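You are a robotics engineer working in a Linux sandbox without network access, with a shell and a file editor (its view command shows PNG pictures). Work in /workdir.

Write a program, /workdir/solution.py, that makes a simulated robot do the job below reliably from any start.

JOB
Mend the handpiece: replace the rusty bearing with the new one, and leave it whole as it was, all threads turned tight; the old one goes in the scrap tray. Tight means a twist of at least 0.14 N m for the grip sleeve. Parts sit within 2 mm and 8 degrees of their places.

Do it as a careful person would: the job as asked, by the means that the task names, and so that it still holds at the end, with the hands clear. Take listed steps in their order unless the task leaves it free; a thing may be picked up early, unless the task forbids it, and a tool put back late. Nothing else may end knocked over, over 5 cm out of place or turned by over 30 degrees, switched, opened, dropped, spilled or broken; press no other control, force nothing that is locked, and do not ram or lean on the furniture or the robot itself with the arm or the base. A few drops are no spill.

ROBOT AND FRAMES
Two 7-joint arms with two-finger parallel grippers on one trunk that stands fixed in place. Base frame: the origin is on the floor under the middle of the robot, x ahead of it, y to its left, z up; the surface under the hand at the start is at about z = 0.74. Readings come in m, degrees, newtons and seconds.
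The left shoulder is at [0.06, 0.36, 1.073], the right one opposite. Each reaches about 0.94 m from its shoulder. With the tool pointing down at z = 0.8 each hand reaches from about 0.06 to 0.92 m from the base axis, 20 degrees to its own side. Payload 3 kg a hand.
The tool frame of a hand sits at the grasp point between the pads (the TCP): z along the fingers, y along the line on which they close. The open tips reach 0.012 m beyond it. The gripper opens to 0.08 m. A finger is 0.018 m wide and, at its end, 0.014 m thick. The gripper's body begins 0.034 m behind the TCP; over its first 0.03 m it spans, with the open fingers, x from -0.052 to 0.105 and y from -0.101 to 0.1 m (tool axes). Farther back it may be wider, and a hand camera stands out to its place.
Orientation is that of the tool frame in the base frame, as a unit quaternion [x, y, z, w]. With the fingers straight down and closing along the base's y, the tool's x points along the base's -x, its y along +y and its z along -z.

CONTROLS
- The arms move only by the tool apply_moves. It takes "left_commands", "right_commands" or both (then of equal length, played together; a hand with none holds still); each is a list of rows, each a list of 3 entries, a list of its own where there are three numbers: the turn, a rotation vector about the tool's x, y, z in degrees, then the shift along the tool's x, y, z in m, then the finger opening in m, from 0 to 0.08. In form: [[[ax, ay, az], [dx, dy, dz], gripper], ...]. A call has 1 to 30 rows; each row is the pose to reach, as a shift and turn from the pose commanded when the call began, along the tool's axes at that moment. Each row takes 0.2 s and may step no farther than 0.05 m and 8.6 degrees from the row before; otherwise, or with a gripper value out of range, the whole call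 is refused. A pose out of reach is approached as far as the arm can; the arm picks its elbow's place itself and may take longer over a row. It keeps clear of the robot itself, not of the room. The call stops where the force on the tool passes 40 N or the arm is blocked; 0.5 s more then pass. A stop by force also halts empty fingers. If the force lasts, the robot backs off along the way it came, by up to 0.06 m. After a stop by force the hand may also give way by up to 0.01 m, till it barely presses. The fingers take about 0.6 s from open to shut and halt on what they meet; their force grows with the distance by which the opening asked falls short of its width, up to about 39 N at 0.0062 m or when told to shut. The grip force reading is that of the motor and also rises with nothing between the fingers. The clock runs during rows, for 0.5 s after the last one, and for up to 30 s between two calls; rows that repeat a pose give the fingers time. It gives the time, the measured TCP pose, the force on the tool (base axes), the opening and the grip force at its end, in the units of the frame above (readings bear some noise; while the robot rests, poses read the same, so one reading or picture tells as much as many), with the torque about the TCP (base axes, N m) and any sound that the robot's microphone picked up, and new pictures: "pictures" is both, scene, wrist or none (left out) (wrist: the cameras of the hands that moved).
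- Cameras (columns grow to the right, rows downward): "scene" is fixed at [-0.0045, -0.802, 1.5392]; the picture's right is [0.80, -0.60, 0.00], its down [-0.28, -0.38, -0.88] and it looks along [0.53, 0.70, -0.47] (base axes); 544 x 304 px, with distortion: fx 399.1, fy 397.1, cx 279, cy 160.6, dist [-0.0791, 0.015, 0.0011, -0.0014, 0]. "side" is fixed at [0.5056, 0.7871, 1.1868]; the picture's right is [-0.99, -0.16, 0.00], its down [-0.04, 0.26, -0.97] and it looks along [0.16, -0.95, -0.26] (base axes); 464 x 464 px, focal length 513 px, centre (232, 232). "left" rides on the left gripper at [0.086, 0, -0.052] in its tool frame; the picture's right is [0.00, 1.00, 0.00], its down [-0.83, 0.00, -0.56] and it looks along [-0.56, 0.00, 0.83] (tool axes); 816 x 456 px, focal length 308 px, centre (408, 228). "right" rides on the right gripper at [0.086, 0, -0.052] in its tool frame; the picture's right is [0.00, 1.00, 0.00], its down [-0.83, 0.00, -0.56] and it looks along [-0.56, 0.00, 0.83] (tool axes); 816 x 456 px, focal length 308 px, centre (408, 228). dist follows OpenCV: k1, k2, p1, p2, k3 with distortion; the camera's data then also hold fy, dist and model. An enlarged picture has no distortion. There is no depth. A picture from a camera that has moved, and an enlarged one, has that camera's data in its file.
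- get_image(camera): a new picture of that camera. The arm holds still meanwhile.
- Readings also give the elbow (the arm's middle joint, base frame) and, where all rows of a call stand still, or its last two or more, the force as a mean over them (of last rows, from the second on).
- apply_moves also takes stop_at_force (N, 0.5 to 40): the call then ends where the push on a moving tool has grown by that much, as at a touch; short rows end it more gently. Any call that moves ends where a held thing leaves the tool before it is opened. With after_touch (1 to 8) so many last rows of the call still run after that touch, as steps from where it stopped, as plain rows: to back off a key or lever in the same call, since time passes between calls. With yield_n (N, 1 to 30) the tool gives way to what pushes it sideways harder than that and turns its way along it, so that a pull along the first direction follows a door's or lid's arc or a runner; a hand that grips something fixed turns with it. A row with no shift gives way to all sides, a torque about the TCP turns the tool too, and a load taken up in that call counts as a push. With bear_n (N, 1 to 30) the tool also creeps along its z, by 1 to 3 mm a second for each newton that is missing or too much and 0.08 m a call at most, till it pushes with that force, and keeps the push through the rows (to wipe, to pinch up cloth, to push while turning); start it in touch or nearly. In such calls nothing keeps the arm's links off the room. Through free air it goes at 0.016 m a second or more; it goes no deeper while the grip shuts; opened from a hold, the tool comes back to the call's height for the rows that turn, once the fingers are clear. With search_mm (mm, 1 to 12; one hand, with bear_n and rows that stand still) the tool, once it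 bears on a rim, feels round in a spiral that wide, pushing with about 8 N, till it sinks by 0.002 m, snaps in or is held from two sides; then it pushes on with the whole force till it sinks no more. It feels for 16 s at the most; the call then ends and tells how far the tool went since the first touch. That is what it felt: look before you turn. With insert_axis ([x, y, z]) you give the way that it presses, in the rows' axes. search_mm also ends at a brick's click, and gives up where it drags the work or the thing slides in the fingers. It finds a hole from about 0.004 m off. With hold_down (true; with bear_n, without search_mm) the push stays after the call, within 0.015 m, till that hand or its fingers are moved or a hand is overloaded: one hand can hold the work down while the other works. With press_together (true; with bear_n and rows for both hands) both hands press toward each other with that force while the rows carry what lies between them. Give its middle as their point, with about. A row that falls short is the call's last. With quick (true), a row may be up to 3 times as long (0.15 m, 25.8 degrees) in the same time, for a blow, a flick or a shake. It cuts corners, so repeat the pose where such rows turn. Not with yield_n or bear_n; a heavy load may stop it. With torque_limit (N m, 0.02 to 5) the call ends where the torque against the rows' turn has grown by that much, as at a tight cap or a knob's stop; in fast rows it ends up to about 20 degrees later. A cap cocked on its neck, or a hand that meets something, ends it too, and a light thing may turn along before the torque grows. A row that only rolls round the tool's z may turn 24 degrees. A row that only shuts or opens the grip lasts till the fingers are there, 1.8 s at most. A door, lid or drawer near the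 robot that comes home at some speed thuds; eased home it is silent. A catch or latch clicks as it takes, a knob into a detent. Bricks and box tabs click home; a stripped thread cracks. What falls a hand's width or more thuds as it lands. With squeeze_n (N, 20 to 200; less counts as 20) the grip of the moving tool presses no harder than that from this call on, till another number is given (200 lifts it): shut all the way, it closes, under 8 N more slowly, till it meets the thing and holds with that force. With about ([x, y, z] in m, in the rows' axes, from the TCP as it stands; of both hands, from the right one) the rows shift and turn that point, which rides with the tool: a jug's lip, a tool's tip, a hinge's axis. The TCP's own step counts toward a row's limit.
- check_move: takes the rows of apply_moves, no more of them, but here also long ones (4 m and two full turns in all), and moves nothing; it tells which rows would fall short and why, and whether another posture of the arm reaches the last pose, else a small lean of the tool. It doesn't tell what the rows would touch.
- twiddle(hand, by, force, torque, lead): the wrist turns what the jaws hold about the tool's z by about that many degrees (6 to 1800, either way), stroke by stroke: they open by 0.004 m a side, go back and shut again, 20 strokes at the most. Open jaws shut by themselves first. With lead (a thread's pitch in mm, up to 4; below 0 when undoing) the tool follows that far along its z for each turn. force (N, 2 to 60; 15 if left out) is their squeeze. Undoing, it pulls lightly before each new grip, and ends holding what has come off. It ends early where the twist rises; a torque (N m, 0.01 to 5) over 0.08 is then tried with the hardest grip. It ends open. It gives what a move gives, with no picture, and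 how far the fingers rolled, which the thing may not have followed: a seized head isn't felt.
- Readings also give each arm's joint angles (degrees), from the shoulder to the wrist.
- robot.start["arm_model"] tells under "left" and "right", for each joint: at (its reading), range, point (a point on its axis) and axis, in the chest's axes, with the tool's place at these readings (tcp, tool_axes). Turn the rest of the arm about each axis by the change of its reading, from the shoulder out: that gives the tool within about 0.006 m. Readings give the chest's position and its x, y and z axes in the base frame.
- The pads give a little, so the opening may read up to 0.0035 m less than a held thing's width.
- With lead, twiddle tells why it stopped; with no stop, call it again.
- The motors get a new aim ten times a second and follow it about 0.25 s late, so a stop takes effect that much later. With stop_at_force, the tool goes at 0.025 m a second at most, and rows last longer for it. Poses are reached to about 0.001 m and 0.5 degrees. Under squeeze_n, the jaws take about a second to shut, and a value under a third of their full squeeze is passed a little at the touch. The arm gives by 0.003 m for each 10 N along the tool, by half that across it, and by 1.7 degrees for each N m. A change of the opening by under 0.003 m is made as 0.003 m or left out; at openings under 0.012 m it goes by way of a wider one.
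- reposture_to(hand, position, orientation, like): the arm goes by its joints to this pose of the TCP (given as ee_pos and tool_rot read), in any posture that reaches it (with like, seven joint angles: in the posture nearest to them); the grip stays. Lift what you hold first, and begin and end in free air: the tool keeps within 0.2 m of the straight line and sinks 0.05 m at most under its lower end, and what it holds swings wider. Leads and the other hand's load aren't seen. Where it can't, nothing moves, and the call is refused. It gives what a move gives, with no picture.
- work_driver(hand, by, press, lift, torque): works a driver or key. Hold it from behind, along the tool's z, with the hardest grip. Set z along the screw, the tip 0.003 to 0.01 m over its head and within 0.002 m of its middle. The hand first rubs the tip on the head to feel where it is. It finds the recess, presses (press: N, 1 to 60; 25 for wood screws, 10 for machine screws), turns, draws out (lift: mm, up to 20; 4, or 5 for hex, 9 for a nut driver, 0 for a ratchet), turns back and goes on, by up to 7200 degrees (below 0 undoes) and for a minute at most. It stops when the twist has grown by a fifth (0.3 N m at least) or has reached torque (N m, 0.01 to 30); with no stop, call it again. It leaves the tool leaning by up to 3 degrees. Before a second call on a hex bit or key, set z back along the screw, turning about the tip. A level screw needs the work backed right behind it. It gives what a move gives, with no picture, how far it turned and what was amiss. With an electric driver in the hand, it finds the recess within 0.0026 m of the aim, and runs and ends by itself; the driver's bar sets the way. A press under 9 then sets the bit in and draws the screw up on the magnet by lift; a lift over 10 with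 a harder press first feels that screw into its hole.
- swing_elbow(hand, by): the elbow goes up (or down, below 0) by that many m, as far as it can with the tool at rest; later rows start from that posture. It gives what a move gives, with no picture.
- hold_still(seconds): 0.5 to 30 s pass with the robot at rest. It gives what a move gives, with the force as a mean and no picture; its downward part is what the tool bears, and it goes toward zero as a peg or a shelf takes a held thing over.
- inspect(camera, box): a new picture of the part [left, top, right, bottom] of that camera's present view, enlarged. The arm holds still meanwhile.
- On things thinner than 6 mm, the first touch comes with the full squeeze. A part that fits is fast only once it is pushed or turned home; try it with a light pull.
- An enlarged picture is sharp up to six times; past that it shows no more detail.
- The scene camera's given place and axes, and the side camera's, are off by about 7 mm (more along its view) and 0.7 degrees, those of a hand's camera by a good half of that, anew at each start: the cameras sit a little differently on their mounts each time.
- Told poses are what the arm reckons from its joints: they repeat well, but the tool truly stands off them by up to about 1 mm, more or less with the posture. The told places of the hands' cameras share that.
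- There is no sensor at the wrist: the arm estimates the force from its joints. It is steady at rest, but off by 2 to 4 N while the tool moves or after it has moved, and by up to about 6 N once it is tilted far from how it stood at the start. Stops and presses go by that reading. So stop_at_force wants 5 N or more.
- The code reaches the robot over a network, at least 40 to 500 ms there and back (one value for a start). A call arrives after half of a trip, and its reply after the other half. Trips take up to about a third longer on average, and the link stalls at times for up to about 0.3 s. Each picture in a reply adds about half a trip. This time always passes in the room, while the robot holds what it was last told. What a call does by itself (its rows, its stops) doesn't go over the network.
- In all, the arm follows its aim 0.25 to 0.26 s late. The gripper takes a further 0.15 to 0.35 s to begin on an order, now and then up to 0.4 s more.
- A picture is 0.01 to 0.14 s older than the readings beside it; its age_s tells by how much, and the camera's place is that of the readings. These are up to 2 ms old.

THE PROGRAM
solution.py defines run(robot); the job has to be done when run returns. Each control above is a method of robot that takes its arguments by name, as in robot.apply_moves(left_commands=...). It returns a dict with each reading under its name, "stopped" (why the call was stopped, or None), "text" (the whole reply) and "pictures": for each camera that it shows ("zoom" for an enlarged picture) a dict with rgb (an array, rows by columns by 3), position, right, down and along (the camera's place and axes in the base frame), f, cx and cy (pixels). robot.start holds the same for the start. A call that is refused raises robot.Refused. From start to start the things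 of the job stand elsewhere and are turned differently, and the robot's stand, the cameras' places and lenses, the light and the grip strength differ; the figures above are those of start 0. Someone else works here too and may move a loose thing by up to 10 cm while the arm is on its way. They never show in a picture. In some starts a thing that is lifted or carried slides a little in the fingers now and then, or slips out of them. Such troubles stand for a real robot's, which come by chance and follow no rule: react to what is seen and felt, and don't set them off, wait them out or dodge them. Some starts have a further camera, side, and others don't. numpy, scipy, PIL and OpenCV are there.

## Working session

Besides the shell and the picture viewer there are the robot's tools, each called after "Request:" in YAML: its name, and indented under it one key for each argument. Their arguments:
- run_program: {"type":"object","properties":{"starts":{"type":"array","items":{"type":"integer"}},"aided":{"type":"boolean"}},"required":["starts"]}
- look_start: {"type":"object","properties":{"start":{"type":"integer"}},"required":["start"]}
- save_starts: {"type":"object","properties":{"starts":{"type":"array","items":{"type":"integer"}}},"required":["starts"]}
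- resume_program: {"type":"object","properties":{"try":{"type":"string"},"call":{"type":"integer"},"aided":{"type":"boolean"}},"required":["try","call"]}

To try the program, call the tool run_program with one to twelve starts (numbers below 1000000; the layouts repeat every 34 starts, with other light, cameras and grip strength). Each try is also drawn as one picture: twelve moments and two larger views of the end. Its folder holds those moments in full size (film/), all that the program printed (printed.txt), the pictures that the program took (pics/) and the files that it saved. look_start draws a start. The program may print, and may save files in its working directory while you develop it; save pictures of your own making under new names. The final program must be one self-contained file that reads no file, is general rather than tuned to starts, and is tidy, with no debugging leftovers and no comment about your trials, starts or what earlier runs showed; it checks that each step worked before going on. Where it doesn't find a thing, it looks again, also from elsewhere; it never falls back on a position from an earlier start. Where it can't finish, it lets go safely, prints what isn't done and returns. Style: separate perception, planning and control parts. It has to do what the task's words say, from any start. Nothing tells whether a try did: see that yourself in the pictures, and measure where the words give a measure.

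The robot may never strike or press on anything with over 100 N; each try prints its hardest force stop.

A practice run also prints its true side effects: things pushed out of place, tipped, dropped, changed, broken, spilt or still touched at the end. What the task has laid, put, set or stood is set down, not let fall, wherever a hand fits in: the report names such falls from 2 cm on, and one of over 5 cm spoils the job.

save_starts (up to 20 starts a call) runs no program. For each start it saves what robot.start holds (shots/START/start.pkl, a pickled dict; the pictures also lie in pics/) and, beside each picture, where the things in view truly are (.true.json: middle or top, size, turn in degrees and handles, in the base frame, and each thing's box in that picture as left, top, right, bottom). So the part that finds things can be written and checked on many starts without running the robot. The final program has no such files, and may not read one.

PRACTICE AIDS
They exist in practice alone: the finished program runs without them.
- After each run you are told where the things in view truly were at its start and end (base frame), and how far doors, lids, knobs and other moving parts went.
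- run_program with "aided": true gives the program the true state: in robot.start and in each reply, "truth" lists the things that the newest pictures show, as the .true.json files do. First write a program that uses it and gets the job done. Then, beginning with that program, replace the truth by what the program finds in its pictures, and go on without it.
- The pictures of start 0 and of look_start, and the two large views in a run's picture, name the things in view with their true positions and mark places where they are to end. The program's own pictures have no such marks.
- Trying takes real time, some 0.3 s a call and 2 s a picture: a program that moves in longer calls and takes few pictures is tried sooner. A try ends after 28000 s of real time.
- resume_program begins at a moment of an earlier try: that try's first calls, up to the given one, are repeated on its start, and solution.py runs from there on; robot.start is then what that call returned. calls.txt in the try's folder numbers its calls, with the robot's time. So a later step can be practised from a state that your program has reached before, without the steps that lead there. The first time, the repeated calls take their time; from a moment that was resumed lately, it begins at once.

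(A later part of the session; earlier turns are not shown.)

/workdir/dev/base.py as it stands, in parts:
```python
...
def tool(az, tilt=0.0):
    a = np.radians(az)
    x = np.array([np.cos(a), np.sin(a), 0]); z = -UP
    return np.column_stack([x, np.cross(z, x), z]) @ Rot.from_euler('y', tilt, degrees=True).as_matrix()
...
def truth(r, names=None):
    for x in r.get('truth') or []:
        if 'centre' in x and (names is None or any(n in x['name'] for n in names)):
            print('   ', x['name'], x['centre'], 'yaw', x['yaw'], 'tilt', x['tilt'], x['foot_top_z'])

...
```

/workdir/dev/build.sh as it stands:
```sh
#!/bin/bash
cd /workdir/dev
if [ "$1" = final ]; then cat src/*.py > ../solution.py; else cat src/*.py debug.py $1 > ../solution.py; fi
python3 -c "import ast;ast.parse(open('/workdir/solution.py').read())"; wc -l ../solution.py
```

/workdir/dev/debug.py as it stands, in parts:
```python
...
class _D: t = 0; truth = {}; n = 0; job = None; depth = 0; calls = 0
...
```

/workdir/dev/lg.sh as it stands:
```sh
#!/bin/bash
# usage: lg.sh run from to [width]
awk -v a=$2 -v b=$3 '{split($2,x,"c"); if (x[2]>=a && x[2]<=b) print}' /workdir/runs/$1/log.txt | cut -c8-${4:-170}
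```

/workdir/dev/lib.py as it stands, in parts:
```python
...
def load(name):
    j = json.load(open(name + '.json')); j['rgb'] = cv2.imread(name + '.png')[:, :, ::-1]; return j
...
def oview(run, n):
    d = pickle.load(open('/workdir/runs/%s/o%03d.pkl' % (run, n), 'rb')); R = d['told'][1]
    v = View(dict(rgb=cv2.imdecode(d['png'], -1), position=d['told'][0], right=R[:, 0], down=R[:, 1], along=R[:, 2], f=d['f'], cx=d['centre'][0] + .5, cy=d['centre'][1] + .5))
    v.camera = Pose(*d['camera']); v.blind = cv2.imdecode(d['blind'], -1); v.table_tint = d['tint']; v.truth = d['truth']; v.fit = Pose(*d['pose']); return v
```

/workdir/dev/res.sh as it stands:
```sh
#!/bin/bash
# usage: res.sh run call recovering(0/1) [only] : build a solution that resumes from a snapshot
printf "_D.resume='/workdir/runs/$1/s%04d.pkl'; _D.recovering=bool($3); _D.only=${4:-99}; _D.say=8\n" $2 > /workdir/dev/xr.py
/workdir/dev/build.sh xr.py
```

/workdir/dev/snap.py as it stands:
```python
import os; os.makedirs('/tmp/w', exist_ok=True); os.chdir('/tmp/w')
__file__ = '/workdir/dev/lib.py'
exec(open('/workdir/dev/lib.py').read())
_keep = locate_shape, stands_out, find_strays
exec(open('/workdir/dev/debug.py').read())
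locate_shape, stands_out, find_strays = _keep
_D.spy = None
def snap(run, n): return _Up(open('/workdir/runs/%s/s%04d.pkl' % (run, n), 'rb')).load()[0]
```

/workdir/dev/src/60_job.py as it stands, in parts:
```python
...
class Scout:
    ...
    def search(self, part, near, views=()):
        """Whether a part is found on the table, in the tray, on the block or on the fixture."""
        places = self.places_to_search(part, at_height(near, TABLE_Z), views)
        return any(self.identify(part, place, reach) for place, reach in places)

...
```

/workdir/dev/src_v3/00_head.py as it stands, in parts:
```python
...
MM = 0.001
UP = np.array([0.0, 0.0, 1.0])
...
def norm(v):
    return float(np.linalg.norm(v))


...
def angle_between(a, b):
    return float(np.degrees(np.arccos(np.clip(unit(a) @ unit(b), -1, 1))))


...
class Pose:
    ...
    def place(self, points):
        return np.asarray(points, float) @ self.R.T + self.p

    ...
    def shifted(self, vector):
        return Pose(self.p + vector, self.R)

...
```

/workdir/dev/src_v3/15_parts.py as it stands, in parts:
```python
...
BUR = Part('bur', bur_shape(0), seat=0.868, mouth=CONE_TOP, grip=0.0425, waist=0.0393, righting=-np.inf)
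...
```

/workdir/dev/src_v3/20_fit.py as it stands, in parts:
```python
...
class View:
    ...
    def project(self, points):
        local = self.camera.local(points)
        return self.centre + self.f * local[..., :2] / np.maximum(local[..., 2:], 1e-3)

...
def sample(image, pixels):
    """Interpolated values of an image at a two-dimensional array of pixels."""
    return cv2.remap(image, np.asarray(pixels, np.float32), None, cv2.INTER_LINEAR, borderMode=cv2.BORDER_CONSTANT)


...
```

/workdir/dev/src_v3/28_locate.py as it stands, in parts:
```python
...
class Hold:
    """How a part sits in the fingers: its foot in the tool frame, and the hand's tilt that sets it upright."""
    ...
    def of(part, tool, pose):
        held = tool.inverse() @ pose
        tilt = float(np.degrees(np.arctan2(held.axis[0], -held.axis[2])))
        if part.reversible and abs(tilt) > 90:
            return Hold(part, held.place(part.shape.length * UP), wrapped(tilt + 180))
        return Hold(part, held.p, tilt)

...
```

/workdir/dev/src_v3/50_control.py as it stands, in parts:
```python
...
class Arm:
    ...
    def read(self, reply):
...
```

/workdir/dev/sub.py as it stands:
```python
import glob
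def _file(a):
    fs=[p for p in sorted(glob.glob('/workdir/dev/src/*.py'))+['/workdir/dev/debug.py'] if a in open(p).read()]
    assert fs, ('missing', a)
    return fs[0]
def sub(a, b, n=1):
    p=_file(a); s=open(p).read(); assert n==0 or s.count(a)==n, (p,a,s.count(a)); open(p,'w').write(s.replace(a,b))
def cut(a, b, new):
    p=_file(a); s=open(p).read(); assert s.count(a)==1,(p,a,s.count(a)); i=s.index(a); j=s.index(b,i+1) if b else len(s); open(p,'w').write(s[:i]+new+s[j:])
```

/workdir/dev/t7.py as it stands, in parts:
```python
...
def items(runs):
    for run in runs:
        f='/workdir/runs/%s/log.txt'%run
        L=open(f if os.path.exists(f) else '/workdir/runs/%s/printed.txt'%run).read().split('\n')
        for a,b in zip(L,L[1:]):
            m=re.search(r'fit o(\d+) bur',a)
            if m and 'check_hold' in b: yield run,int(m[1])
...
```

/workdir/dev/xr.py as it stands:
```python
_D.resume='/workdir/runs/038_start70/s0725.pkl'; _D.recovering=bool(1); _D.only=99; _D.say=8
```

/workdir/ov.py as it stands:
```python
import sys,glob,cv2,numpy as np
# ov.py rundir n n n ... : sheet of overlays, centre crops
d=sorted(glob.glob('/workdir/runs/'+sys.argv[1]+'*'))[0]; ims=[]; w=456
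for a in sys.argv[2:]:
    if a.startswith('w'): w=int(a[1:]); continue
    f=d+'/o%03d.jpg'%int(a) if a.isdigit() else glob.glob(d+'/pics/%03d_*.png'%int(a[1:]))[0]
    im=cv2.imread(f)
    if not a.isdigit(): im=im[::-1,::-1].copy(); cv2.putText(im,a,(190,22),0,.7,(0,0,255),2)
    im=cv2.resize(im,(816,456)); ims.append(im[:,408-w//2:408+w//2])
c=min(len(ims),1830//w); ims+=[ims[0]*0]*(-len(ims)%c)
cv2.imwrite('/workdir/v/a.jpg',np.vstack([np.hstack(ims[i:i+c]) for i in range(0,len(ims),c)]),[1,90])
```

Request:
resume_program:
  try: "038_start70"
  call: 725
  aided: true

```text
start 70: the program crashed; ended at 1372 s after 0 calls; force stops 0; side effects: none; picture: runs/039_start70/film.png
truly, at the start (base frame, m): bearing middle [0.689, -0.001, 0.743], turned -58.0 degrees; grip sleeve middle [0.74, 0.12, 0.842], turned -90.0 degrees; nose cone middle [0.74, 0.12, 0.877], turned -90.0 degrees; grinding bur middle [0.74, 0.12, 0.892], turned -90.0 degrees; scrap tray top [0.784, -0.047, 0.744], turned 6.0 degrees; bur block middle [0.82, 0.32, 0.75], turned -90.0 degrees
truly, at the end (base frame, m): bearing middle [0.74, 0.12, 0.829], turned 3.0 degrees; grip sleeve middle [0.74, 0.12, 0.842], turned -88.0 degrees; nose cone middle [0.74, 0.12, 0.877], turned -91.0 degrees; grinding bur middle [0.787, 0.301, 0.742], turned 167.0 degrees; rusty bearing middle [0.793, -0.053, 0.747], turned 67.0 degrees; scrap tray top [0.784, -0.047, 0.744], turned 6.0 degrees; bur block middle [0.82, 0.317, 0.75], turned -91.0 degrees; leaflet middle [0.988, 0.153, 0.873], turned -83.0 degrees; scrap tray middle [0.784, -0.047, 0.751], turned 6.0 degrees
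Traceback (most recent call last):
  File "solution.py", line 2470, in run
    _D.spy = _Spy(robot); _D.rng = np.random.default_rng([_D.salt, int(np.sum(robot.start['pictures']['left']['rgb'], dtype=np.int64))])
                                                                              ~~~~~~~~~~~~~~~~~~~~~~~^^^^^^^^
KeyError: 'left'
```

```bash
cd /workdir && python3 - <<'EOF'
exec(open('/workdir/dev/sub.py').read())
sub("int(np.sum(robot.start['pictures']['left']['rgb'], dtype=np.int64))])", "0 if _D.resume else int(np.sum(robot.start['pictures']['left']['rgb'], dtype=np.int64))])")
EOF
dev/res.sh 038_start70 725 1
```

```text
2480 ../solution.py
```

Request:
resume_program:
  try: "038_start70"
  call: 725
  aided: true

```text
start 70: the program ran to its end; ended at 1527 s after 99 calls; force stops 0; side effects: none; picture: runs/040_start70/film.png
truly, at the start (base frame, m): bearing middle [0.689, -0.001, 0.743], turned -58.0 degrees; grip sleeve middle [0.74, 0.12, 0.842], turned -90.0 degrees; nose cone middle [0.74, 0.12, 0.877], turned -90.0 degrees; grinding bur middle [0.74, 0.12, 0.892], turned -90.0 degrees; scrap tray top [0.784, -0.047, 0.744], turned 6.0 degrees; bur block middle [0.82, 0.32, 0.75], turned -90.0 degrees
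truly, at the end (base frame, m): grip sleeve middle [0.74, 0.12, 0.842], turned -88.0 degrees; nose cone middle [0.74, 0.12, 0.877], turned -91.0 degrees; grinding bur middle [0.74, 0.12, 0.892], turned -69.0 degrees; rusty bearing middle [0.793, -0.053, 0.747], turned 67.0 degrees; scrap tray top [0.784, -0.047, 0.744], turned 6.0 degrees
c759 pick_up : the bur cannot be got at
```

```bash
cd /workdir && dev/lg.sh 040_start70 725 830 150 | grep -v "check:" | grep -v "> " | head -50; dev/res.sh 038_start76 266 1 1
```

```text
c730      fit o001 bur sup 0.25 seen 1.00 at [0.8193 0.3175 0.745 ] lean 3.5 err [30.8 16.7 27.4] tilt 87
c733       strays o002 ['[0.79  0.305] 42x6', '[0.897 0.356] 58x6']
c736        fit o003 bur sup 0.83 seen 1.00 at [0.7868 0.2787 0.7414] lean 87.0 err [0.8 2.1 0.7] tilt 87
c736        stands_out 0.52
c739        fit o004 bur sup 0.70 seen 1.00 at [0.7873 0.2763 0.7413] lean 86.9 err [ 1.1 -0.4  0.7] tilt 87
c740        fit o005 bur sup 0.82 seen 1.00 at [0.7861 0.2765 0.7411] lean 86.3 err [-0.  -0.2  0.7] tilt 87
c740        stands_out 0.88
c740      identify bur True at [0.79   0.3047 0.74  ]
c740     choose_grasp bur None
c756      feel_down  True to 0.7541 p [0.8012 0.2609 0.7546] lag -0.7 w 0.0000
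c759   TROUBLE in pick_up : the bur cannot be got at
c764      fit o006 bur sup 0.22 seen 1.00 at [0.8189 0.3195 0.745 ] lean 4.1 err [ 53.7 -29.7  27.3] tilt 87
c767       strays o007 ['[0.766 0.361] 24x6', '[0.892 0.355] 43x6']
c770        fit o008 bur sup 0.73 seen 1.00 at [0.7679 0.3258 0.7416] lean 87.4 err [2.6 2.1 0.7] tilt 87
c770        stands_out 0.84
c773        fit o009 bur sup 0.64 seen 1.00 at [0.7664 0.3235 0.7412] lean 86.5 err [ 1.1 -0.2  0.7] tilt 87
c774        fit o010 bur sup 0.72 seen 1.00 at [0.7666 0.3234 0.7411] lean 86.3 err [ 1.2 -0.3  0.7] tilt 87
c774        stands_out 0.89
c774      identify bur True at [0.7658 0.3612 0.74  ]
c775     choose_grasp bur az 273 tilt 48 p [0.7641 0.3651 0.7549] skew 0 shift 0 off 0 hold -39 left room 16.3
c779      strays o011 ['[0.882 0.35 ] 28x7']
c780     choose_grasp bur az 273 tilt 48 p [0.7641 0.3651 0.7549] skew 0 shift 0 off 0 hold -39 left room 16.3
c783      fit o012 bur sup 0.67 seen 1.00 at [0.7662 0.3251 0.7413] lean 87.3 err [0.7 1.4 0.4] tilt 87
c784      fit o013 bur sup 0.71 seen 1.00 at [0.7661 0.3253 0.7415] lean 87.1 err [0.9 1.6 0.7] tilt 87
c787     grip  left p [0.7635 0.3669 0.7544] lag -0.4 w 0.0046 q7 49 tilt 48
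c789       fit o014 bur sup 0.78 seen 0.67 at [0.7668 0.3249 0.7663] lean 87.1 err [ 0.1  1.2 -0.4] tilt 87
c789     check_hold  foot [17.8 -0.6 40.4] tilt -38.9 w 0.0046
c793      fit o015 bur sup 0.90 seen 0.69 at [0.7417 0.1207 0.924 ] lean 0.3 err [0.8 0.7 0.4] tilt 0
c793    check_hold  foot [17.8 -0.5 40.4] tilt -38.9 w 0.0046
c803     feel_down  True to 0.9196 p [0.73   0.1255 0.92  ] lag -0.7 w 0.0046
c803    enter bur True
c812      ! ['heard: snap']
c812     feel_down  True to 0.9056 p [0.7301 0.1254 0.9101] lag 7.4 w 0.0046
c817      fit o016 bur sup 0.77 seen 1.00 at [0.741  0.1206 0.8669] lean 0.6 err [ 0.8  0.6 -0.7] tilt 0
c817    is_home bur True off -1.3
c821     fit o017 rusty bearing sup 0.89 seen 1.00 at [ 0.795  -0.0529  0.744 ] lean 0.0 err [2.  0.1 0.5] tilt 0
c824 END
2480 ../solution.py
```

Request:
resume_program:
  try: "038_start76"
  call: 266
  aided: true

```text
start 76: the program ran to its end; ended at 634 s after 43 calls; force stops 0; side effects: none; picture: runs/041_start76/film.png
truly, at the start (base frame, m): bearing middle [0.88, 0.079, 0.743], turned -103.0 degrees; grip sleeve middle [0.79, 0.17, 0.842], turned -90.0 degrees; nose cone middle [0.79, 0.17, 0.877], turned -90.0 degrees; grinding bur middle [0.79, 0.17, 0.892], turned -90.0 degrees; scrap tray top [0.651, 0.085, 0.744], turned -74.0 degrees; scrap tray middle [0.651, 0.085, 0.751], turned -74.0 degrees
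truly, at the end (base frame, m): bearing middle [0.88, 0.079, 0.743], turned -103.0 degrees; brass spacer middle [0.688, 0.307, 0.746], turned -78.0 degrees; preload spring middle [0.617, 0.273, 0.745], turned -82.0 degrees; red bearing middle [0.567, 0.203, 0.743], turned -91.0 degrees; grip sleeve middle [0.632, 0.391, 0.753], turned 46.0 degrees; nose cone middle [0.657, 0.232, 0.753], turned -92.0 degrees; grinding bur middle [0.811, 0.247, 0.742], turned 18.0 degrees; rusty bearing middle [0.651, 0.083, 0.747], turned -60.0 degrees; scrap tray top [0.651, 0.085, 0.744], turned -74.0 degrees
```

```bash
cd /workdir && dev/res.sh 038_start75 164 1 2
```

```text
2480 ../solution.py
```

Request:
resume_program:
  try: "038_start75"
  call: 164
  aided: true

```text
start 75: the program ran to its end; ended at 766 s after 278 calls; force stops 0; side effects: none; picture: runs/042_start75/film.png
truly, at the start (base frame, m): bearing middle [0.781, 0.009, 0.743], turned 73.0 degrees; grip sleeve middle [0.69, 0.17, 0.842], turned -90.0 degrees; nose cone middle [0.69, 0.17, 0.877], turned -90.0 degrees; grinding bur middle [0.69, 0.17, 0.892], turned -90.0 degrees; scrap tray top [0.653, -0.048, 0.744], turned 164.0 degrees; scrap tray middle [0.653, -0.048, 0.751], turned 164.0 degrees
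truly, at the end (base frame, m): bearing middle [0.781, 0.009, 0.743], turned 73.0 degrees; brass spacer middle [0.479, 0.11, 0.746], turned -101.0 degrees; preload spring middle [0.569, 0.08, 0.745], turned -104.0 degrees; red bearing middle [0.569, 0.275, 0.743], turned -83.0 degrees; grip sleeve middle [0.658, 0.32, 0.767], turned -76.0 degrees; nose cone middle [0.554, 0.17, 0.753], turned -99.0 degrees; grinding bur middle [0.769, 0.369, 0.769], turned -75.0 degrees; rusty bearing middle [0.69, 0.17, 0.829], turned -90.0 degrees; scrap tray top [0.653, -0.048, 0.744], turned 164.0 degrees
truly, parts that move: top case trolley drawer slides from 0 (shut) to 355 (open) mm: 0 at the start, 0 to 0 on the way, 0 at the end
```

```bash
cd /workdir && dev/res.sh 038_start74 594 0
```

```text
2480 ../solution.py
```

Request:
resume_program:
  try: "038_start74"
  call: 594
  aided: true

```text
start 74: the program ran to its end; ended at 1930 s after 616 calls; force stops 0; side effects: none; picture: runs/043_start74/film.png
truly, at the start (base frame, m): bearing middle [0.67, -0.036, 0.743], turned 83.0 degrees; grip sleeve middle [0.69, 0.07, 0.842], turned -90.0 degrees; nose cone middle [0.69, 0.07, 0.877], turned -90.0 degrees; grinding bur middle [0.69, 0.07, 0.892], turned -90.0 degrees; scrap tray top [0.7, -0.18, 0.744], turned -90.0 degrees; scrap tray middle [0.7, -0.18, 0.751], turned -90.0 degrees; bur block middle [0.77, 0.27, 0.75], turned -90.0 degrees
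truly, at the end (base frame, m): bearing middle [0.69, 0.07, 0.829], turned 157.0 degrees; grip sleeve middle [0.69, 0.07, 0.842], turned -90.0 degrees; nose cone middle [0.69, 0.07, 0.877], turned -90.0 degrees; grinding bur middle [0.69, 0.07, 0.892], turned 135.0 degrees; rusty bearing middle [0.696, -0.178, 0.747], turned -96.0 degrees; scrap tray top [0.7, -0.18, 0.744], turned -90.0 degrees
c757 pick_up : the bur cannot be got at
c797 grip : the fingers did not close on the bur
c834 grip : the fingers did not close on the bur
c1040 drive : the bur has gone down beside its place
c1110 drive : the bur is not seen on the spindle
```

```bash
cd /workdir && dev/lg.sh 043_start74 700 1220 150 | grep -v "check:" | grep -E "TROUBLE|choose_grasp|grip  |check_hold|nudge|identify|spot_on|feel_down|enter|!|is_home" | cut -c1-135 | head -90
```

```text
c709     feel_down  True to 0.8635 p [0.6898 0.0703 0.8638] lag 0.4 w 0.0241
c709    enter grip sleeve True
c712     feel_down  False to 0.8505 p [0.6899 0.07   0.8588] lag 4.4 w 0.0241
c713     ! ['fingers rolled: 1110.0']
c714     ! ['fingers rolled: 2.0', 'stopped: the twist at the wrist rose to the torque asked for']
c719    is_home grip sleeve True off 0.2
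c720     choose_grasp nose cone az 145 tilt 0 p [0.5557 0.0688 0.754 ] skew 0 shift 0 off 0 hold -0 left room 47.3
c729     grip  left p [0.5554 0.069  0.7539] lag -0.1 w 0.0215 q7 1 tilt 0
c731     check_hold  foot [-0.  -0.  13.9] tilt 0.1 w 0.0215
c733    check_hold  foot [-0.1 -0.  13.9] tilt 0.2 w 0.0215
c733  > enter nose cone
c744     feel_down  True to 0.8829 p [0.6903 0.0704 0.8833] lag -0.4 w 0.0215
c744    enter nose cone True
c753      ! ['heard: snap']
c753     feel_down  True to 0.8719 p [0.6898 0.0709 0.8767] lag 11.0 w 0.0215
c757    is_home nose cone True off 0.6
c757     choose_grasp bur None
c757   > nudge bur
c757   TROUBLE in pick_up : the bur cannot be got at
c784      identify bur True at [0.724  0.1148 0.745 ]
c785     choose_grasp bur az 263 tilt 47 p [0.7199 0.1403 0.7579] skew 27 shift -6 off 1 hold -43 left room 6.2
c797    TROUBLE in grip : the fingers did not close on the bur
c822      identify bur True at [0.7141 0.1351 0.74  ]
c823     choose_grasp bur az 90 tilt -28 p [0.6964 0.1133 0.7601] skew 32 shift 6 off -1 hold -112 left room 1.6
c834    TROUBLE in grip : the fingers did not close on the bur
c849      identify bur True at [0.6961 0.1432 0.74  ]
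c850     choose_grasp bur az 99 tilt -8 p [0.6958 0.1449 0.7536] skew 0 shift 0 off 0 hold 90 left room 5.5
c861     grip  left p [0.6958 0.1414 0.7538] lag -0.0 w 0.0044 q7 -70 tilt -8
c863     check_hold  foot [-38.8   0.2   9.6] tilt 90.9 w 0.0044
c865     spot_on_table  az 205 tilt 4 p [0.5426 0.0632 0.7534]
c869     check_hold  foot [-38.9  -0.3   9.7] tilt 90.8 w 0.0044
c876     feel_down  False to 0.7519 p [0.5425 0.0635 0.7525] lag 2.5 w 0.0044
c883     choose_grasp bur az 24 tilt 48 p [0.5367 0.0607 0.7549] skew 0 shift 0 off 0 hold -39 left room 88.3
c893     grip  left p [0.5375 0.0612 0.7548] lag -0.1 w 0.0044 q7 -30 tilt 48
c896     check_hold  foot [15.   0.  43.7] tilt -39.0 w 0.0044
c900    check_hold  foot [14.2 -0.1 42.6] tilt -39.0 w 0.0044
c900  > enter bur
c906     feel_down  False to 0.9190 p [0.6769 0.0626 0.9322] lag 4.2 w 0.0044
c908     check_hold  foot [14.2 -0.  42.5] tilt -39.0 w 0.0044
c914     feel_down  False to 0.9190 p [0.6763 0.0623 0.932 ] lag 4.0 w 0.0044
c916     check_hold  foot [14.2  0.1 42.5] tilt -39.0 w 0.0044
c929     feel_down  True to 0.9190 p [0.6753 0.0623 0.9171] lag -0.8 w 0.0044
c929    enter bur True
c935     feel_down  True to 0.9050 p [0.6753 0.0627 0.905 ] lag -0.9 w 0.0044
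c942      check_hold  foot [14.6 -0.  43. ] tilt -39.1 w 0.0044
c952      feel_down  False to 0.7985 p [0.7597 0.2592 0.8012] lag 2.6 w 0.0044
c962      feel_down  False to 0.7985 p [0.7641 0.2632 0.801 ] lag 2.3 w 0.0044
c975      feel_down  False to 0.7985 p [0.7636 0.2627 0.8012] lag 2.6 w 0.0044
c986      feel_down  False to 0.7985 p [0.7624 0.2627 0.8008] lag 2.2 w 0.0044
c996      feel_down  False to 0.7985 p [0.7639 0.2633 0.8008] lag 2.2 w 0.0044
c1006      feel_down  False to 0.7985 p [0.768  0.2679 0.8006] lag 2.1 w 0.0044
c1021      feel_down  False to 0.7985 p [0.7678 0.268  0.8006] lag 2.0 w 0.0044
c1033      feel_down  True to 0.7985 p [0.7684 0.2691 0.7973] lag -0.3 w 0.0044
c1035      feel_down  False to 0.7875 p [0.7688 0.2689 0.7948] lag 3.2 w 0.0044
c1040   TROUBLE in drive : the bur has gone down beside its place
c1047     choose_grasp bur az 48 tilt 0 p [0.7757 0.2768 0.7874] skew 0 shift 0 off 0 hold 2 left room 15.4
c1067     grip  left p [0.7744 0.2751 0.7874] lag -0.0 w 0.0059 q7 -116 tilt 0
c1070     check_hold  foot [-3.3 -0.3 39.6] tilt -1.0 w 0.0059
c1073    check_hold  foot [-3.3 -0.1 39.8] tilt -1.0 w 0.0059
c1073  > enter bur
c1091     feel_down  True to 0.9167 p [0.6883 0.0721 0.9166] lag 2.8 w 0.0059
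c1091    enter bur True
c1100     feel_down  True to 0.9027 p [0.6907 0.0708 0.9032] lag 7.4 w 0.0059
c1101     ! ['heard: pop']
c1102     ! ['heard: snap, thud, thud']
c1110   TROUBLE in drive : the bur is not seen on the spindle
c1134      identify bur True at [0.7246 0.0046 0.74  ]
c1135     choose_grasp bur az 90 tilt 0 p [ 0.7391 -0.0005  0.7531] skew -7 shift -6 off -16 hold -102 left room 7.0
c1145     grip  left p [ 0.74   -0.0026  0.7528] lag 0.0 w 0.0044 q7 -57 tilt 0
c1146     check_hold  foot [44.6 -0.   2. ] tilt -100.5 w 0.0044
c1148     spot_on_table  az 55 tilt -14 p [0.5442 0.0539 0.7538]
c1150     check_hold  foot [44.6 -0.   2. ] tilt -100.5 w 0.0044
c1156     feel_down  False to 0.7523 p [0.5446 0.0539 0.7543] lag 2.5 w 0.0044
c1163     choose_grasp bur az 52 tilt 48 p [0.5485 0.0596 0.7549] skew 0 shift 0 off 0 hold -39 left room 60.6
c1173     grip  left p [0.5472 0.0581 0.7549] lag -0.0 w 0.0044 q7 -31 tilt 48
c1175     check_hold  foot [17.8 -0.2 40.4] tilt -39.0 w 0.0044
c1179    check_hold  foot [17.8 -0.2 40.4] tilt -39.0 w 0.0044
c1179  > enter bur
c1190     feel_down  True to 0.9196 p [0.6799 0.0766 0.9183] lag -0.4 w 0.0044
c1190    enter bur True
c1198      ! ['heard: snap']
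c1198     feel_down  True to 0.9056 p [0.6801 0.0762 0.9099] lag 7.2 w 0.0044
c1203    is_home bur True off 0.6
```

```bash
cd /workdir && dev/lg.sh 043_start74 876 965 170 | grep -v "check:" | grep -E "fit o|grip  |check_hold" | cut -c1-150; dev/lg.sh 043_start74 1040 1110 170 | grep -v "check:" | grep -E "fit o|grip  |check_hold|lean by|aside" | cut -c1-150
```

```text
c881      fit o079 bur sup 0.63 seen 1.00 at [0.5749 0.0778 0.7409] lean 86.3 err [-0.4  0.9  0.4] tilt 87
c890      fit o080 bur sup 0.59 seen 1.00 at [0.5755 0.0782 0.741 ] lean 86.5 err [0.3 1.3 0.4] tilt 87
c891      fit o081 bur sup 0.64 seen 1.00 at [0.5764 0.0764 0.7415] lean 87.2 err [0.7 0.5 0.7] tilt 87
c893     grip  left p [0.5375 0.0612 0.7548] lag -0.1 w 0.0044 q7 -30 tilt 48
c895       fit o082 bur sup 0.66 seen 0.74 at [0.5748 0.0783 0.7666] lean 86.8 err [-0.4  0.4 -0. ] tilt 87
c896       fit o083 bur sup 0.88 seen 0.74 at [0.5766 0.0786 0.7623] lean 86.8 err [ 1.4  0.8 -4.4] tilt 87
c896     check_hold  foot [15.   0.  43.7] tilt -39.0 w 0.0044
c900      fit o084 bur sup 0.90 seen 0.74 at [0.6909 0.0708 0.9246] lean 0.3 err [ 4.   2.8 -0. ] tilt 1
c900    check_hold  foot [14.2 -0.1 42.6] tilt -39.0 w 0.0044
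c908       fit o085 bur sup 0.90 seen 0.74 at [0.6905 0.0712 0.897 ] lean 0.4 err [3.7 3.2 0.4] tilt 1
c908     check_hold  foot [14.2 -0.  42.5] tilt -39.0 w 0.0044
c916       fit o086 bur sup 0.89 seen 0.74 at [0.6903 0.0712 0.8975] lean 0.5 err [ 4.5  3.1 -0.1] tilt 1
c916     check_hold  foot [14.2  0.1 42.5] tilt -39.0 w 0.0044
c942        fit o087 bur sup 0.75 seen 0.74 at [0.7697 0.2712 0.7785] lean 0.3 err [ 5.8  6.3 -1.1] tilt 15
c942      check_hold  foot [14.6 -0.  43. ] tilt -39.1 w 0.0044
c943       fit o088 wire sup 0.92 seen 1.00 at [0.7701 0.2707 0.74  ] lean 0.0 
c953       fit o089 bur sup 0.70 seen 0.49 at [0.7712 0.2712 0.7585] lean 0.2 err [ 6.2  6.2 -1.1] tilt 15
c953       fit o090 wire sup 0.76 seen 1.00 at [0.7708 0.2711 0.74  ] lean 0.0 
c963       fit o091 bur sup 0.70 seen 0.49 at [0.7756 0.2752 0.7586] lean 0.2 err [ 5.6  6.3 -1. ] tilt 15
c963       fit o092 wire sup 0.68 seen 1.00 at [0.7709 0.2712 0.74  ] lean 0.0 
c1040       fit o103 bur sup 0.51 seen 1.00 at [0.7742 0.2759 0.745 ] lean 2.1 err [ 1.1  2.1 -8.6] tilt 18
c1046      fit o104 bur sup 0.63 seen 1.00 at [0.7763 0.2741 0.745 ] lean 3.8 err [ 2.   1.7 -8.6] tilt 18
c1051     stance_aside bur az 108 tilt 0 p [0.7757 0.2768 0.8174]
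c1055      fit o105 bur sup 0.39 seen 1.00 at [0.7766 0.2699 0.745 ] lean 4.7 err [ 4.1 -2.8 -8.6] tilt 18
c1059      fit o106 bur sup 0.51 seen 1.00 at [0.7823 0.2782 0.745 ] lean 0.3 err [ 8.5  4.3 -8.6] tilt 18
c1063      fit o107 bur sup 0.54 seen 1.00 at [0.7768 0.2772 0.745 ] lean 4.8 err [ 1.1  2.  -8.7] tilt 18
c1063      lean by planes [-1.2972 -0.1435 57.2851] cross 0.61 18
c1067     grip  left p [0.7744 0.2751 0.7874] lag -0.0 w 0.0059 q7 -116 tilt 0
c1069       fit o108 bur sup 0.38 seen 0.77 at [0.7746 0.2763 0.7689] lean 0.9 err [ 1.2  2.1 -9.7] tilt 17
c1070       fit o109 bur sup 0.55 seen 0.76 at [0.7719 0.2734 0.7726] lean 1.0 err [-1.4 -0.9 -6. ] tilt 17
c1070     check_hold  foot [-3.3 -0.3 39.6] tilt -1.0 w 0.0059
c1072      fit o110 bur sup 0.59 seen 0.77 at [0.6905 0.0714 0.9199] lean 0.2 err [ 2.6 -0.6 -5.7] tilt 18
c1073      fit o111 bur sup 0.57 seen 0.85 at [0.6943 0.0696 0.9247] lean 0.1 err [ 6.4 -2.3 -0.9] tilt 18
c1073    check_hold  foot [-3.3 -0.1 39.8] tilt -1.0 w 0.0059
c1104      fit o112 bur sup 0.17 seen 1.00 at [0.6896 0.0707 0.8735] lean 0.1 err [-33.4  52.8 149.9] tilt 105
c1107      fit o113 bur sup 0.22 seen 1.00 at [0.6896 0.0704 0.8666] lean 0.1 err [-33.4  52.4 143. ] tilt 105
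c1110      fit o114 bur sup 0.15 seen 1.00 at [0.6904 0.0712 0.8662] lean 0.0 err [-32.6  53.2 142.6] tilt 105
```

```bash
cd /workdir && python3 ov.py 043_start74 w300 82 83 84 87 108 110
```

```text
(no output)
```

View /workdir/v/a.jpg

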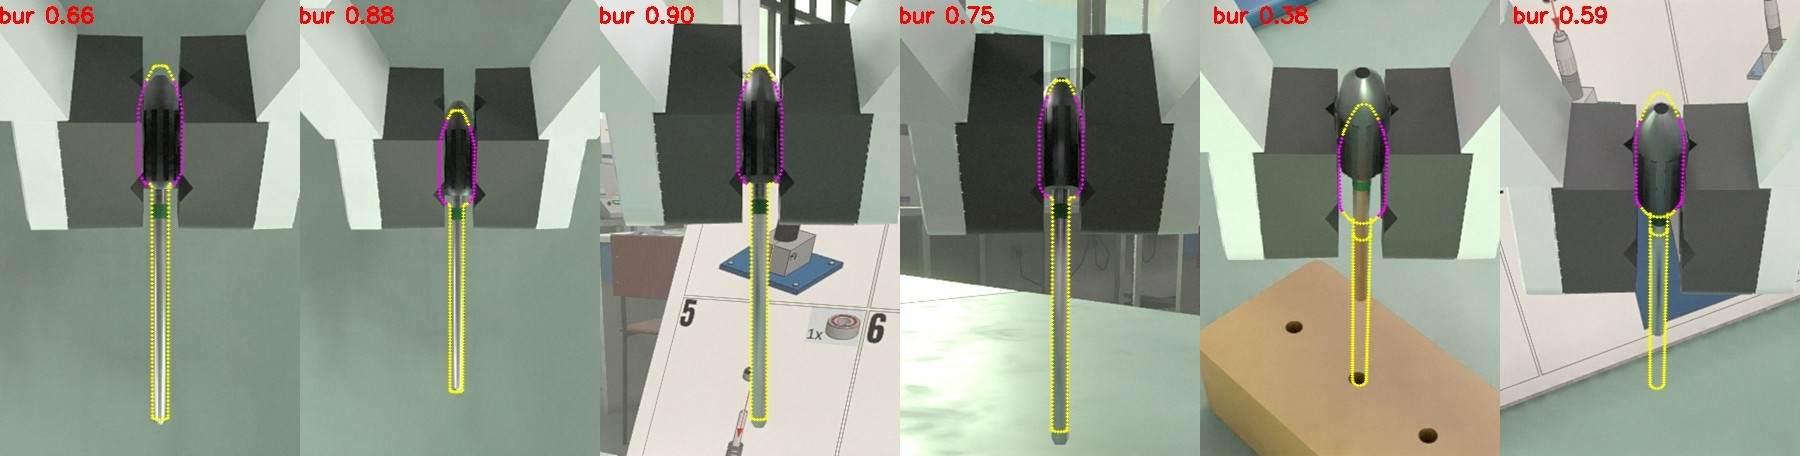

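```bash
cd /workdir && sed -n 1,93p dev/src/20_fit.py; cat > /tmp/c1.py <<'EOF'
import glob,re,pickle
out=[]
for f in sorted(glob.glob('/workdir/runs/0[34]*/log.txt')):
    run=f.split('/')[-2]
    if int(run[:3])<33: continue
    pend=[]
    for l in open(f):
        m=re.search(r'fit o(\d+) (\S+) sup (\S+) seen (\S+) .* err \[(.*)\] tilt (\d+)',l)
        if m:
            pend=pend+[m] if m[2]=='bur' and float(m[4])<0.97 else []
        elif 'check_hold' in l and 'foot' in l and pend:
            h=re.search(r'foot \[(.*)\] tilt (\S+)',l)
            out.append((run,[int(p[1]) for p in pend],[float(x) for x in h[1].split()],float(h[2]),[float(p[3]) for p in pend],[[float(x) for x in p[5].split()] for p in pend])); pend=[]
        else: pend=[]
pickle.dump(out,open('/tmp/heldbur.pkl','wb')); print(len(out), sum(abs(o[3])>20 for o in out), sum(len(o[1])>1 for o in out))
EOF
python3 /tmp/c1.py
```

```text
# ======================================================================================
# Perception: fitting shapes to the edges in a picture
# ======================================================================================

class View:
    """A picture, the pose of its camera, and the outlines of what stands in front of the scene."""

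    def __init__(self, picture, mount_error=Pose(np.zeros(3))):
        self.rgb = np.asarray(picture['rgb'], np.float32)
        axes = np.column_stack([picture['right'], picture['down'], picture['along']])
        self.told = Pose(np.asarray(picture['position'], float), Rotation.from_matrix(axes).as_matrix())
        self.camera = self.told @ mount_error
        self.tool = self.told @ CAMERA_MOUNT.inverse()
        self.table_tint = np.zeros(3)
        self.f = float(picture['f'])
        self.centre = np.array([picture['cx'], picture['cy']], float) - 0.5
        self.blind = np.zeros(self.rgb.shape[:2], np.uint8)

    def project(self, points):
        local = self.camera.local(points)
        return self.centre + self.f * local[..., :2] / np.maximum(local[..., 2:], 1e-3)

    def on_level(self, pixels, z):
        """Where the rays through the pixels meet a horizontal plane."""
        slopes = (np.asarray(pixels, float) - self.centre) / self.f
        rays = np.concatenate([slopes, np.ones_like(slopes[..., :1])], -1) @ self.camera.R.T
        return self.camera.p + rays * (z - self.camera.p[2]) / np.minimum(rays[..., 2:], -1e-3)

    def pixels_per_metre(self, point):
        return self.f / max(self.camera.local(point)[2], 0.02)

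    def cover(self, corners):
        """Mark the outline of a convex body as hiding what lies behind it."""
        hull = cv2.convexHull(np.clip(self.project(corners), -9999, 9999).astype(np.int32))
        cv2.fillConvexPoly(self.blind, hull, 1)

    def ignoring(self, bodies):
        view = copy(self)
        view.blind = self.blind.copy()
        for corners in bodies:
            view.cover(corners)
        return view

    def shows(self, pixels, border=3):
        height, width = self.blind.shape
        u, v = np.moveaxis(np.rint(pixels).astype(int), -1, 0)
        inside = (u >= border) & (u < width - border) & (v >= border) & (v < height - border)
        return inside & (self.blind[v.clip(0, height - 1), u.clip(0, width - 1)] == 0)

    def redrawn(self, image, point, per_mm):
        """The view with another image in it, shrunk to so many pixels a mm at a point."""
        scale = min(1.0, per_mm / (self.pixels_per_metre(point) * MM))
        view = copy(self)
        view.rgb = cv2.resize(image.astype(np.float32), None, fx=scale, fy=scale, interpolation=cv2.INTER_AREA)
        view.blind = cv2.resize(self.blind, None, fx=scale, fy=scale, interpolation=cv2.INTER_NEAREST)
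        view.f, view.centre = self.f * scale, (self.centre + 0.5) * scale - 0.5
        for name in ('smooth', 'edges'):
            vars(view).pop(name, None)
        return view

    def silhouettes(self, point):
        """A coarser view that only tells black things from the rest, with the gleams on them wiped out."""
        matt = cv2.morphologyEx(self.smooth.max(2), cv2.MORPH_OPEN, disc(0.3 * MM * self.pixels_per_metre(point)))
        shade = np.interp(matt / np.exp(self.table_tint[2]), [0.35, 0.7], [0, 30])
        return self.redrawn(np.dstack([shade] * 3), point, 5)

    def hues(self, point):
        """A coarser view of the colours, in which gleams and shadows hardly show."""
        return self.redrawn(tint_of(self.smooth) * (300, 300, 20), point, 2.2)

    @cached_property
    def smooth(self):
        return cv2.GaussianBlur(self.rgb, (0, 0), 0.8)

    def colours(self, points):
        pixels = self.project(points)
        return sample(self.smooth, pixels[self.shows(pixels)][None])[0] if self.shows(pixels).any() else np.zeros((0, 3))

    @cached_property
    def edges(self):
        """Edge strength and doubled edge angle as a vector field, and the grain of the picture."""
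        image = cv2.GaussianBlur(self.rgb, (0, 0), 1.3)
        gu, gv = (cv2.Sobel(image, cv2.CV_32F, *order, scale=1 / 8) for order in ((1, 0), (0, 1)))
        vectors = np.dstack([(gu * gu - gv * gv).sum(2), 2 * (gu * gv).sum(2)])
        power = np.linalg.norm(vectors, axis=2)
        strength = np.sqrt(power)
        grain = max(float(np.percentile(strength, 40)), 0.25)
        ridge = np.clip(strength - cv2.GaussianBlur(strength, (0, 0), 2.5) * 0.8, 0, None)
        vectors *= (ridge / (ridge + 2.5 * grain) / (power + 1e-6) * (self.blind == 0))[..., None]
        return vectors.astype(np.float32), grain

172 62 20
```

```bash
cd /workdir && cat > dev/hb.py <<'EOF'
exec(open('/workdir/dev/snap.py').read())
def cases():
    for run,ns,foot,tilt,sups,errs in pickle.load(open('/tmp/heldbur.pkl','rb')):
        v=oview(run,ns[-1]); t=[t for k,t in v.truth.items() if k.startswith('grinding')][0]
        hold=Hold(BUR,np.array(foot)*MM,tilt); pose=v.tool@hold.pose
        lean=angle_between(pose.axis,UP)
        if abs(lean-t['tilt'])>2.5 or norm(pose.place(BUR.shape.middle)-t['centre'])>0.008: continue
        true=Hold.of(BUR,v.tool,pose.shifted(t['centre']+0.0003*UP-pose.place(BUR.shape.middle)))
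        yield run,ns[-1],v,hold,replace(true,foot=np.array([true.foot[0],hold.foot[1],true.foot[2]]))
EOF
cat > /tmp/t3.py <<'EOF'
exec(open('/workdir/dev/hb.py').read())
ims={0:[],1:[]}; E=[]
for run,n,v,hold,true in cases():
    d=(hold.foot-true.foot); ax=hold.pose.axis; e=(d@np.cross([0,1,0],ax)*1e3,d@ax*1e3); E.append((hold.tilt,*e))
    pose=v.tool@hold.pose; k=int(abs(hold.tilt)>20)
    if max(map(abs,e))<1.5 and (not k or abs(hold.tilt+39)<4):
        g=np.array([[pose.place(h*MM*UP)+y*MM*v.tool.R[:,1] for h in np.arange(-3,52,.04)] for y in np.arange(-4,4,.04)])
        ims[k].append(sample(v.rgb,v.project(g)))
E=np.array(E)
for m in (abs(E[:,0])<20, abs(E[:,0]+39)<8, (abs(E[:,0])>20)&(abs(E[:,0]+39)>8)): print(m.sum(), E[m,1:].mean(0), E[m,1:].std(0), np.sort(abs(E[m,1]))[-4:])
o=[]
for k in ims:
    for im in (np.mean(ims[k],0),ims[k][0],ims[k][len(ims[k])//2]):
        im=((im/255)**.6*255).astype(np.uint8)[:,:,::-1].copy()
        for h in range(0,51): cv2.line(im,(int((h+3)*25),0),(int((h+3)*25),25 if h%5==0 else 8),(0,0,255),1)
        o.append(im)
cv2.imwrite('/workdir/v/a.jpg',cv2.resize(np.vstack(o),None,fx=.8,fy=.8,interpolation=cv2.INTER_AREA))
EOF
python3 /tmp/t3.py
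```

```text
108 [-0.4145 -0.4651] [1.139  0.6881] [3.9187 3.9274 4.2669 4.6546]
23 [2.0346 0.1726] [2.069  1.3257] [4.6366 4.7363 4.9247 5.3781]
25 [-0.379   0.0458] [1.5834 1.7942] [2.3222 2.4043 3.0588 3.8798]
```

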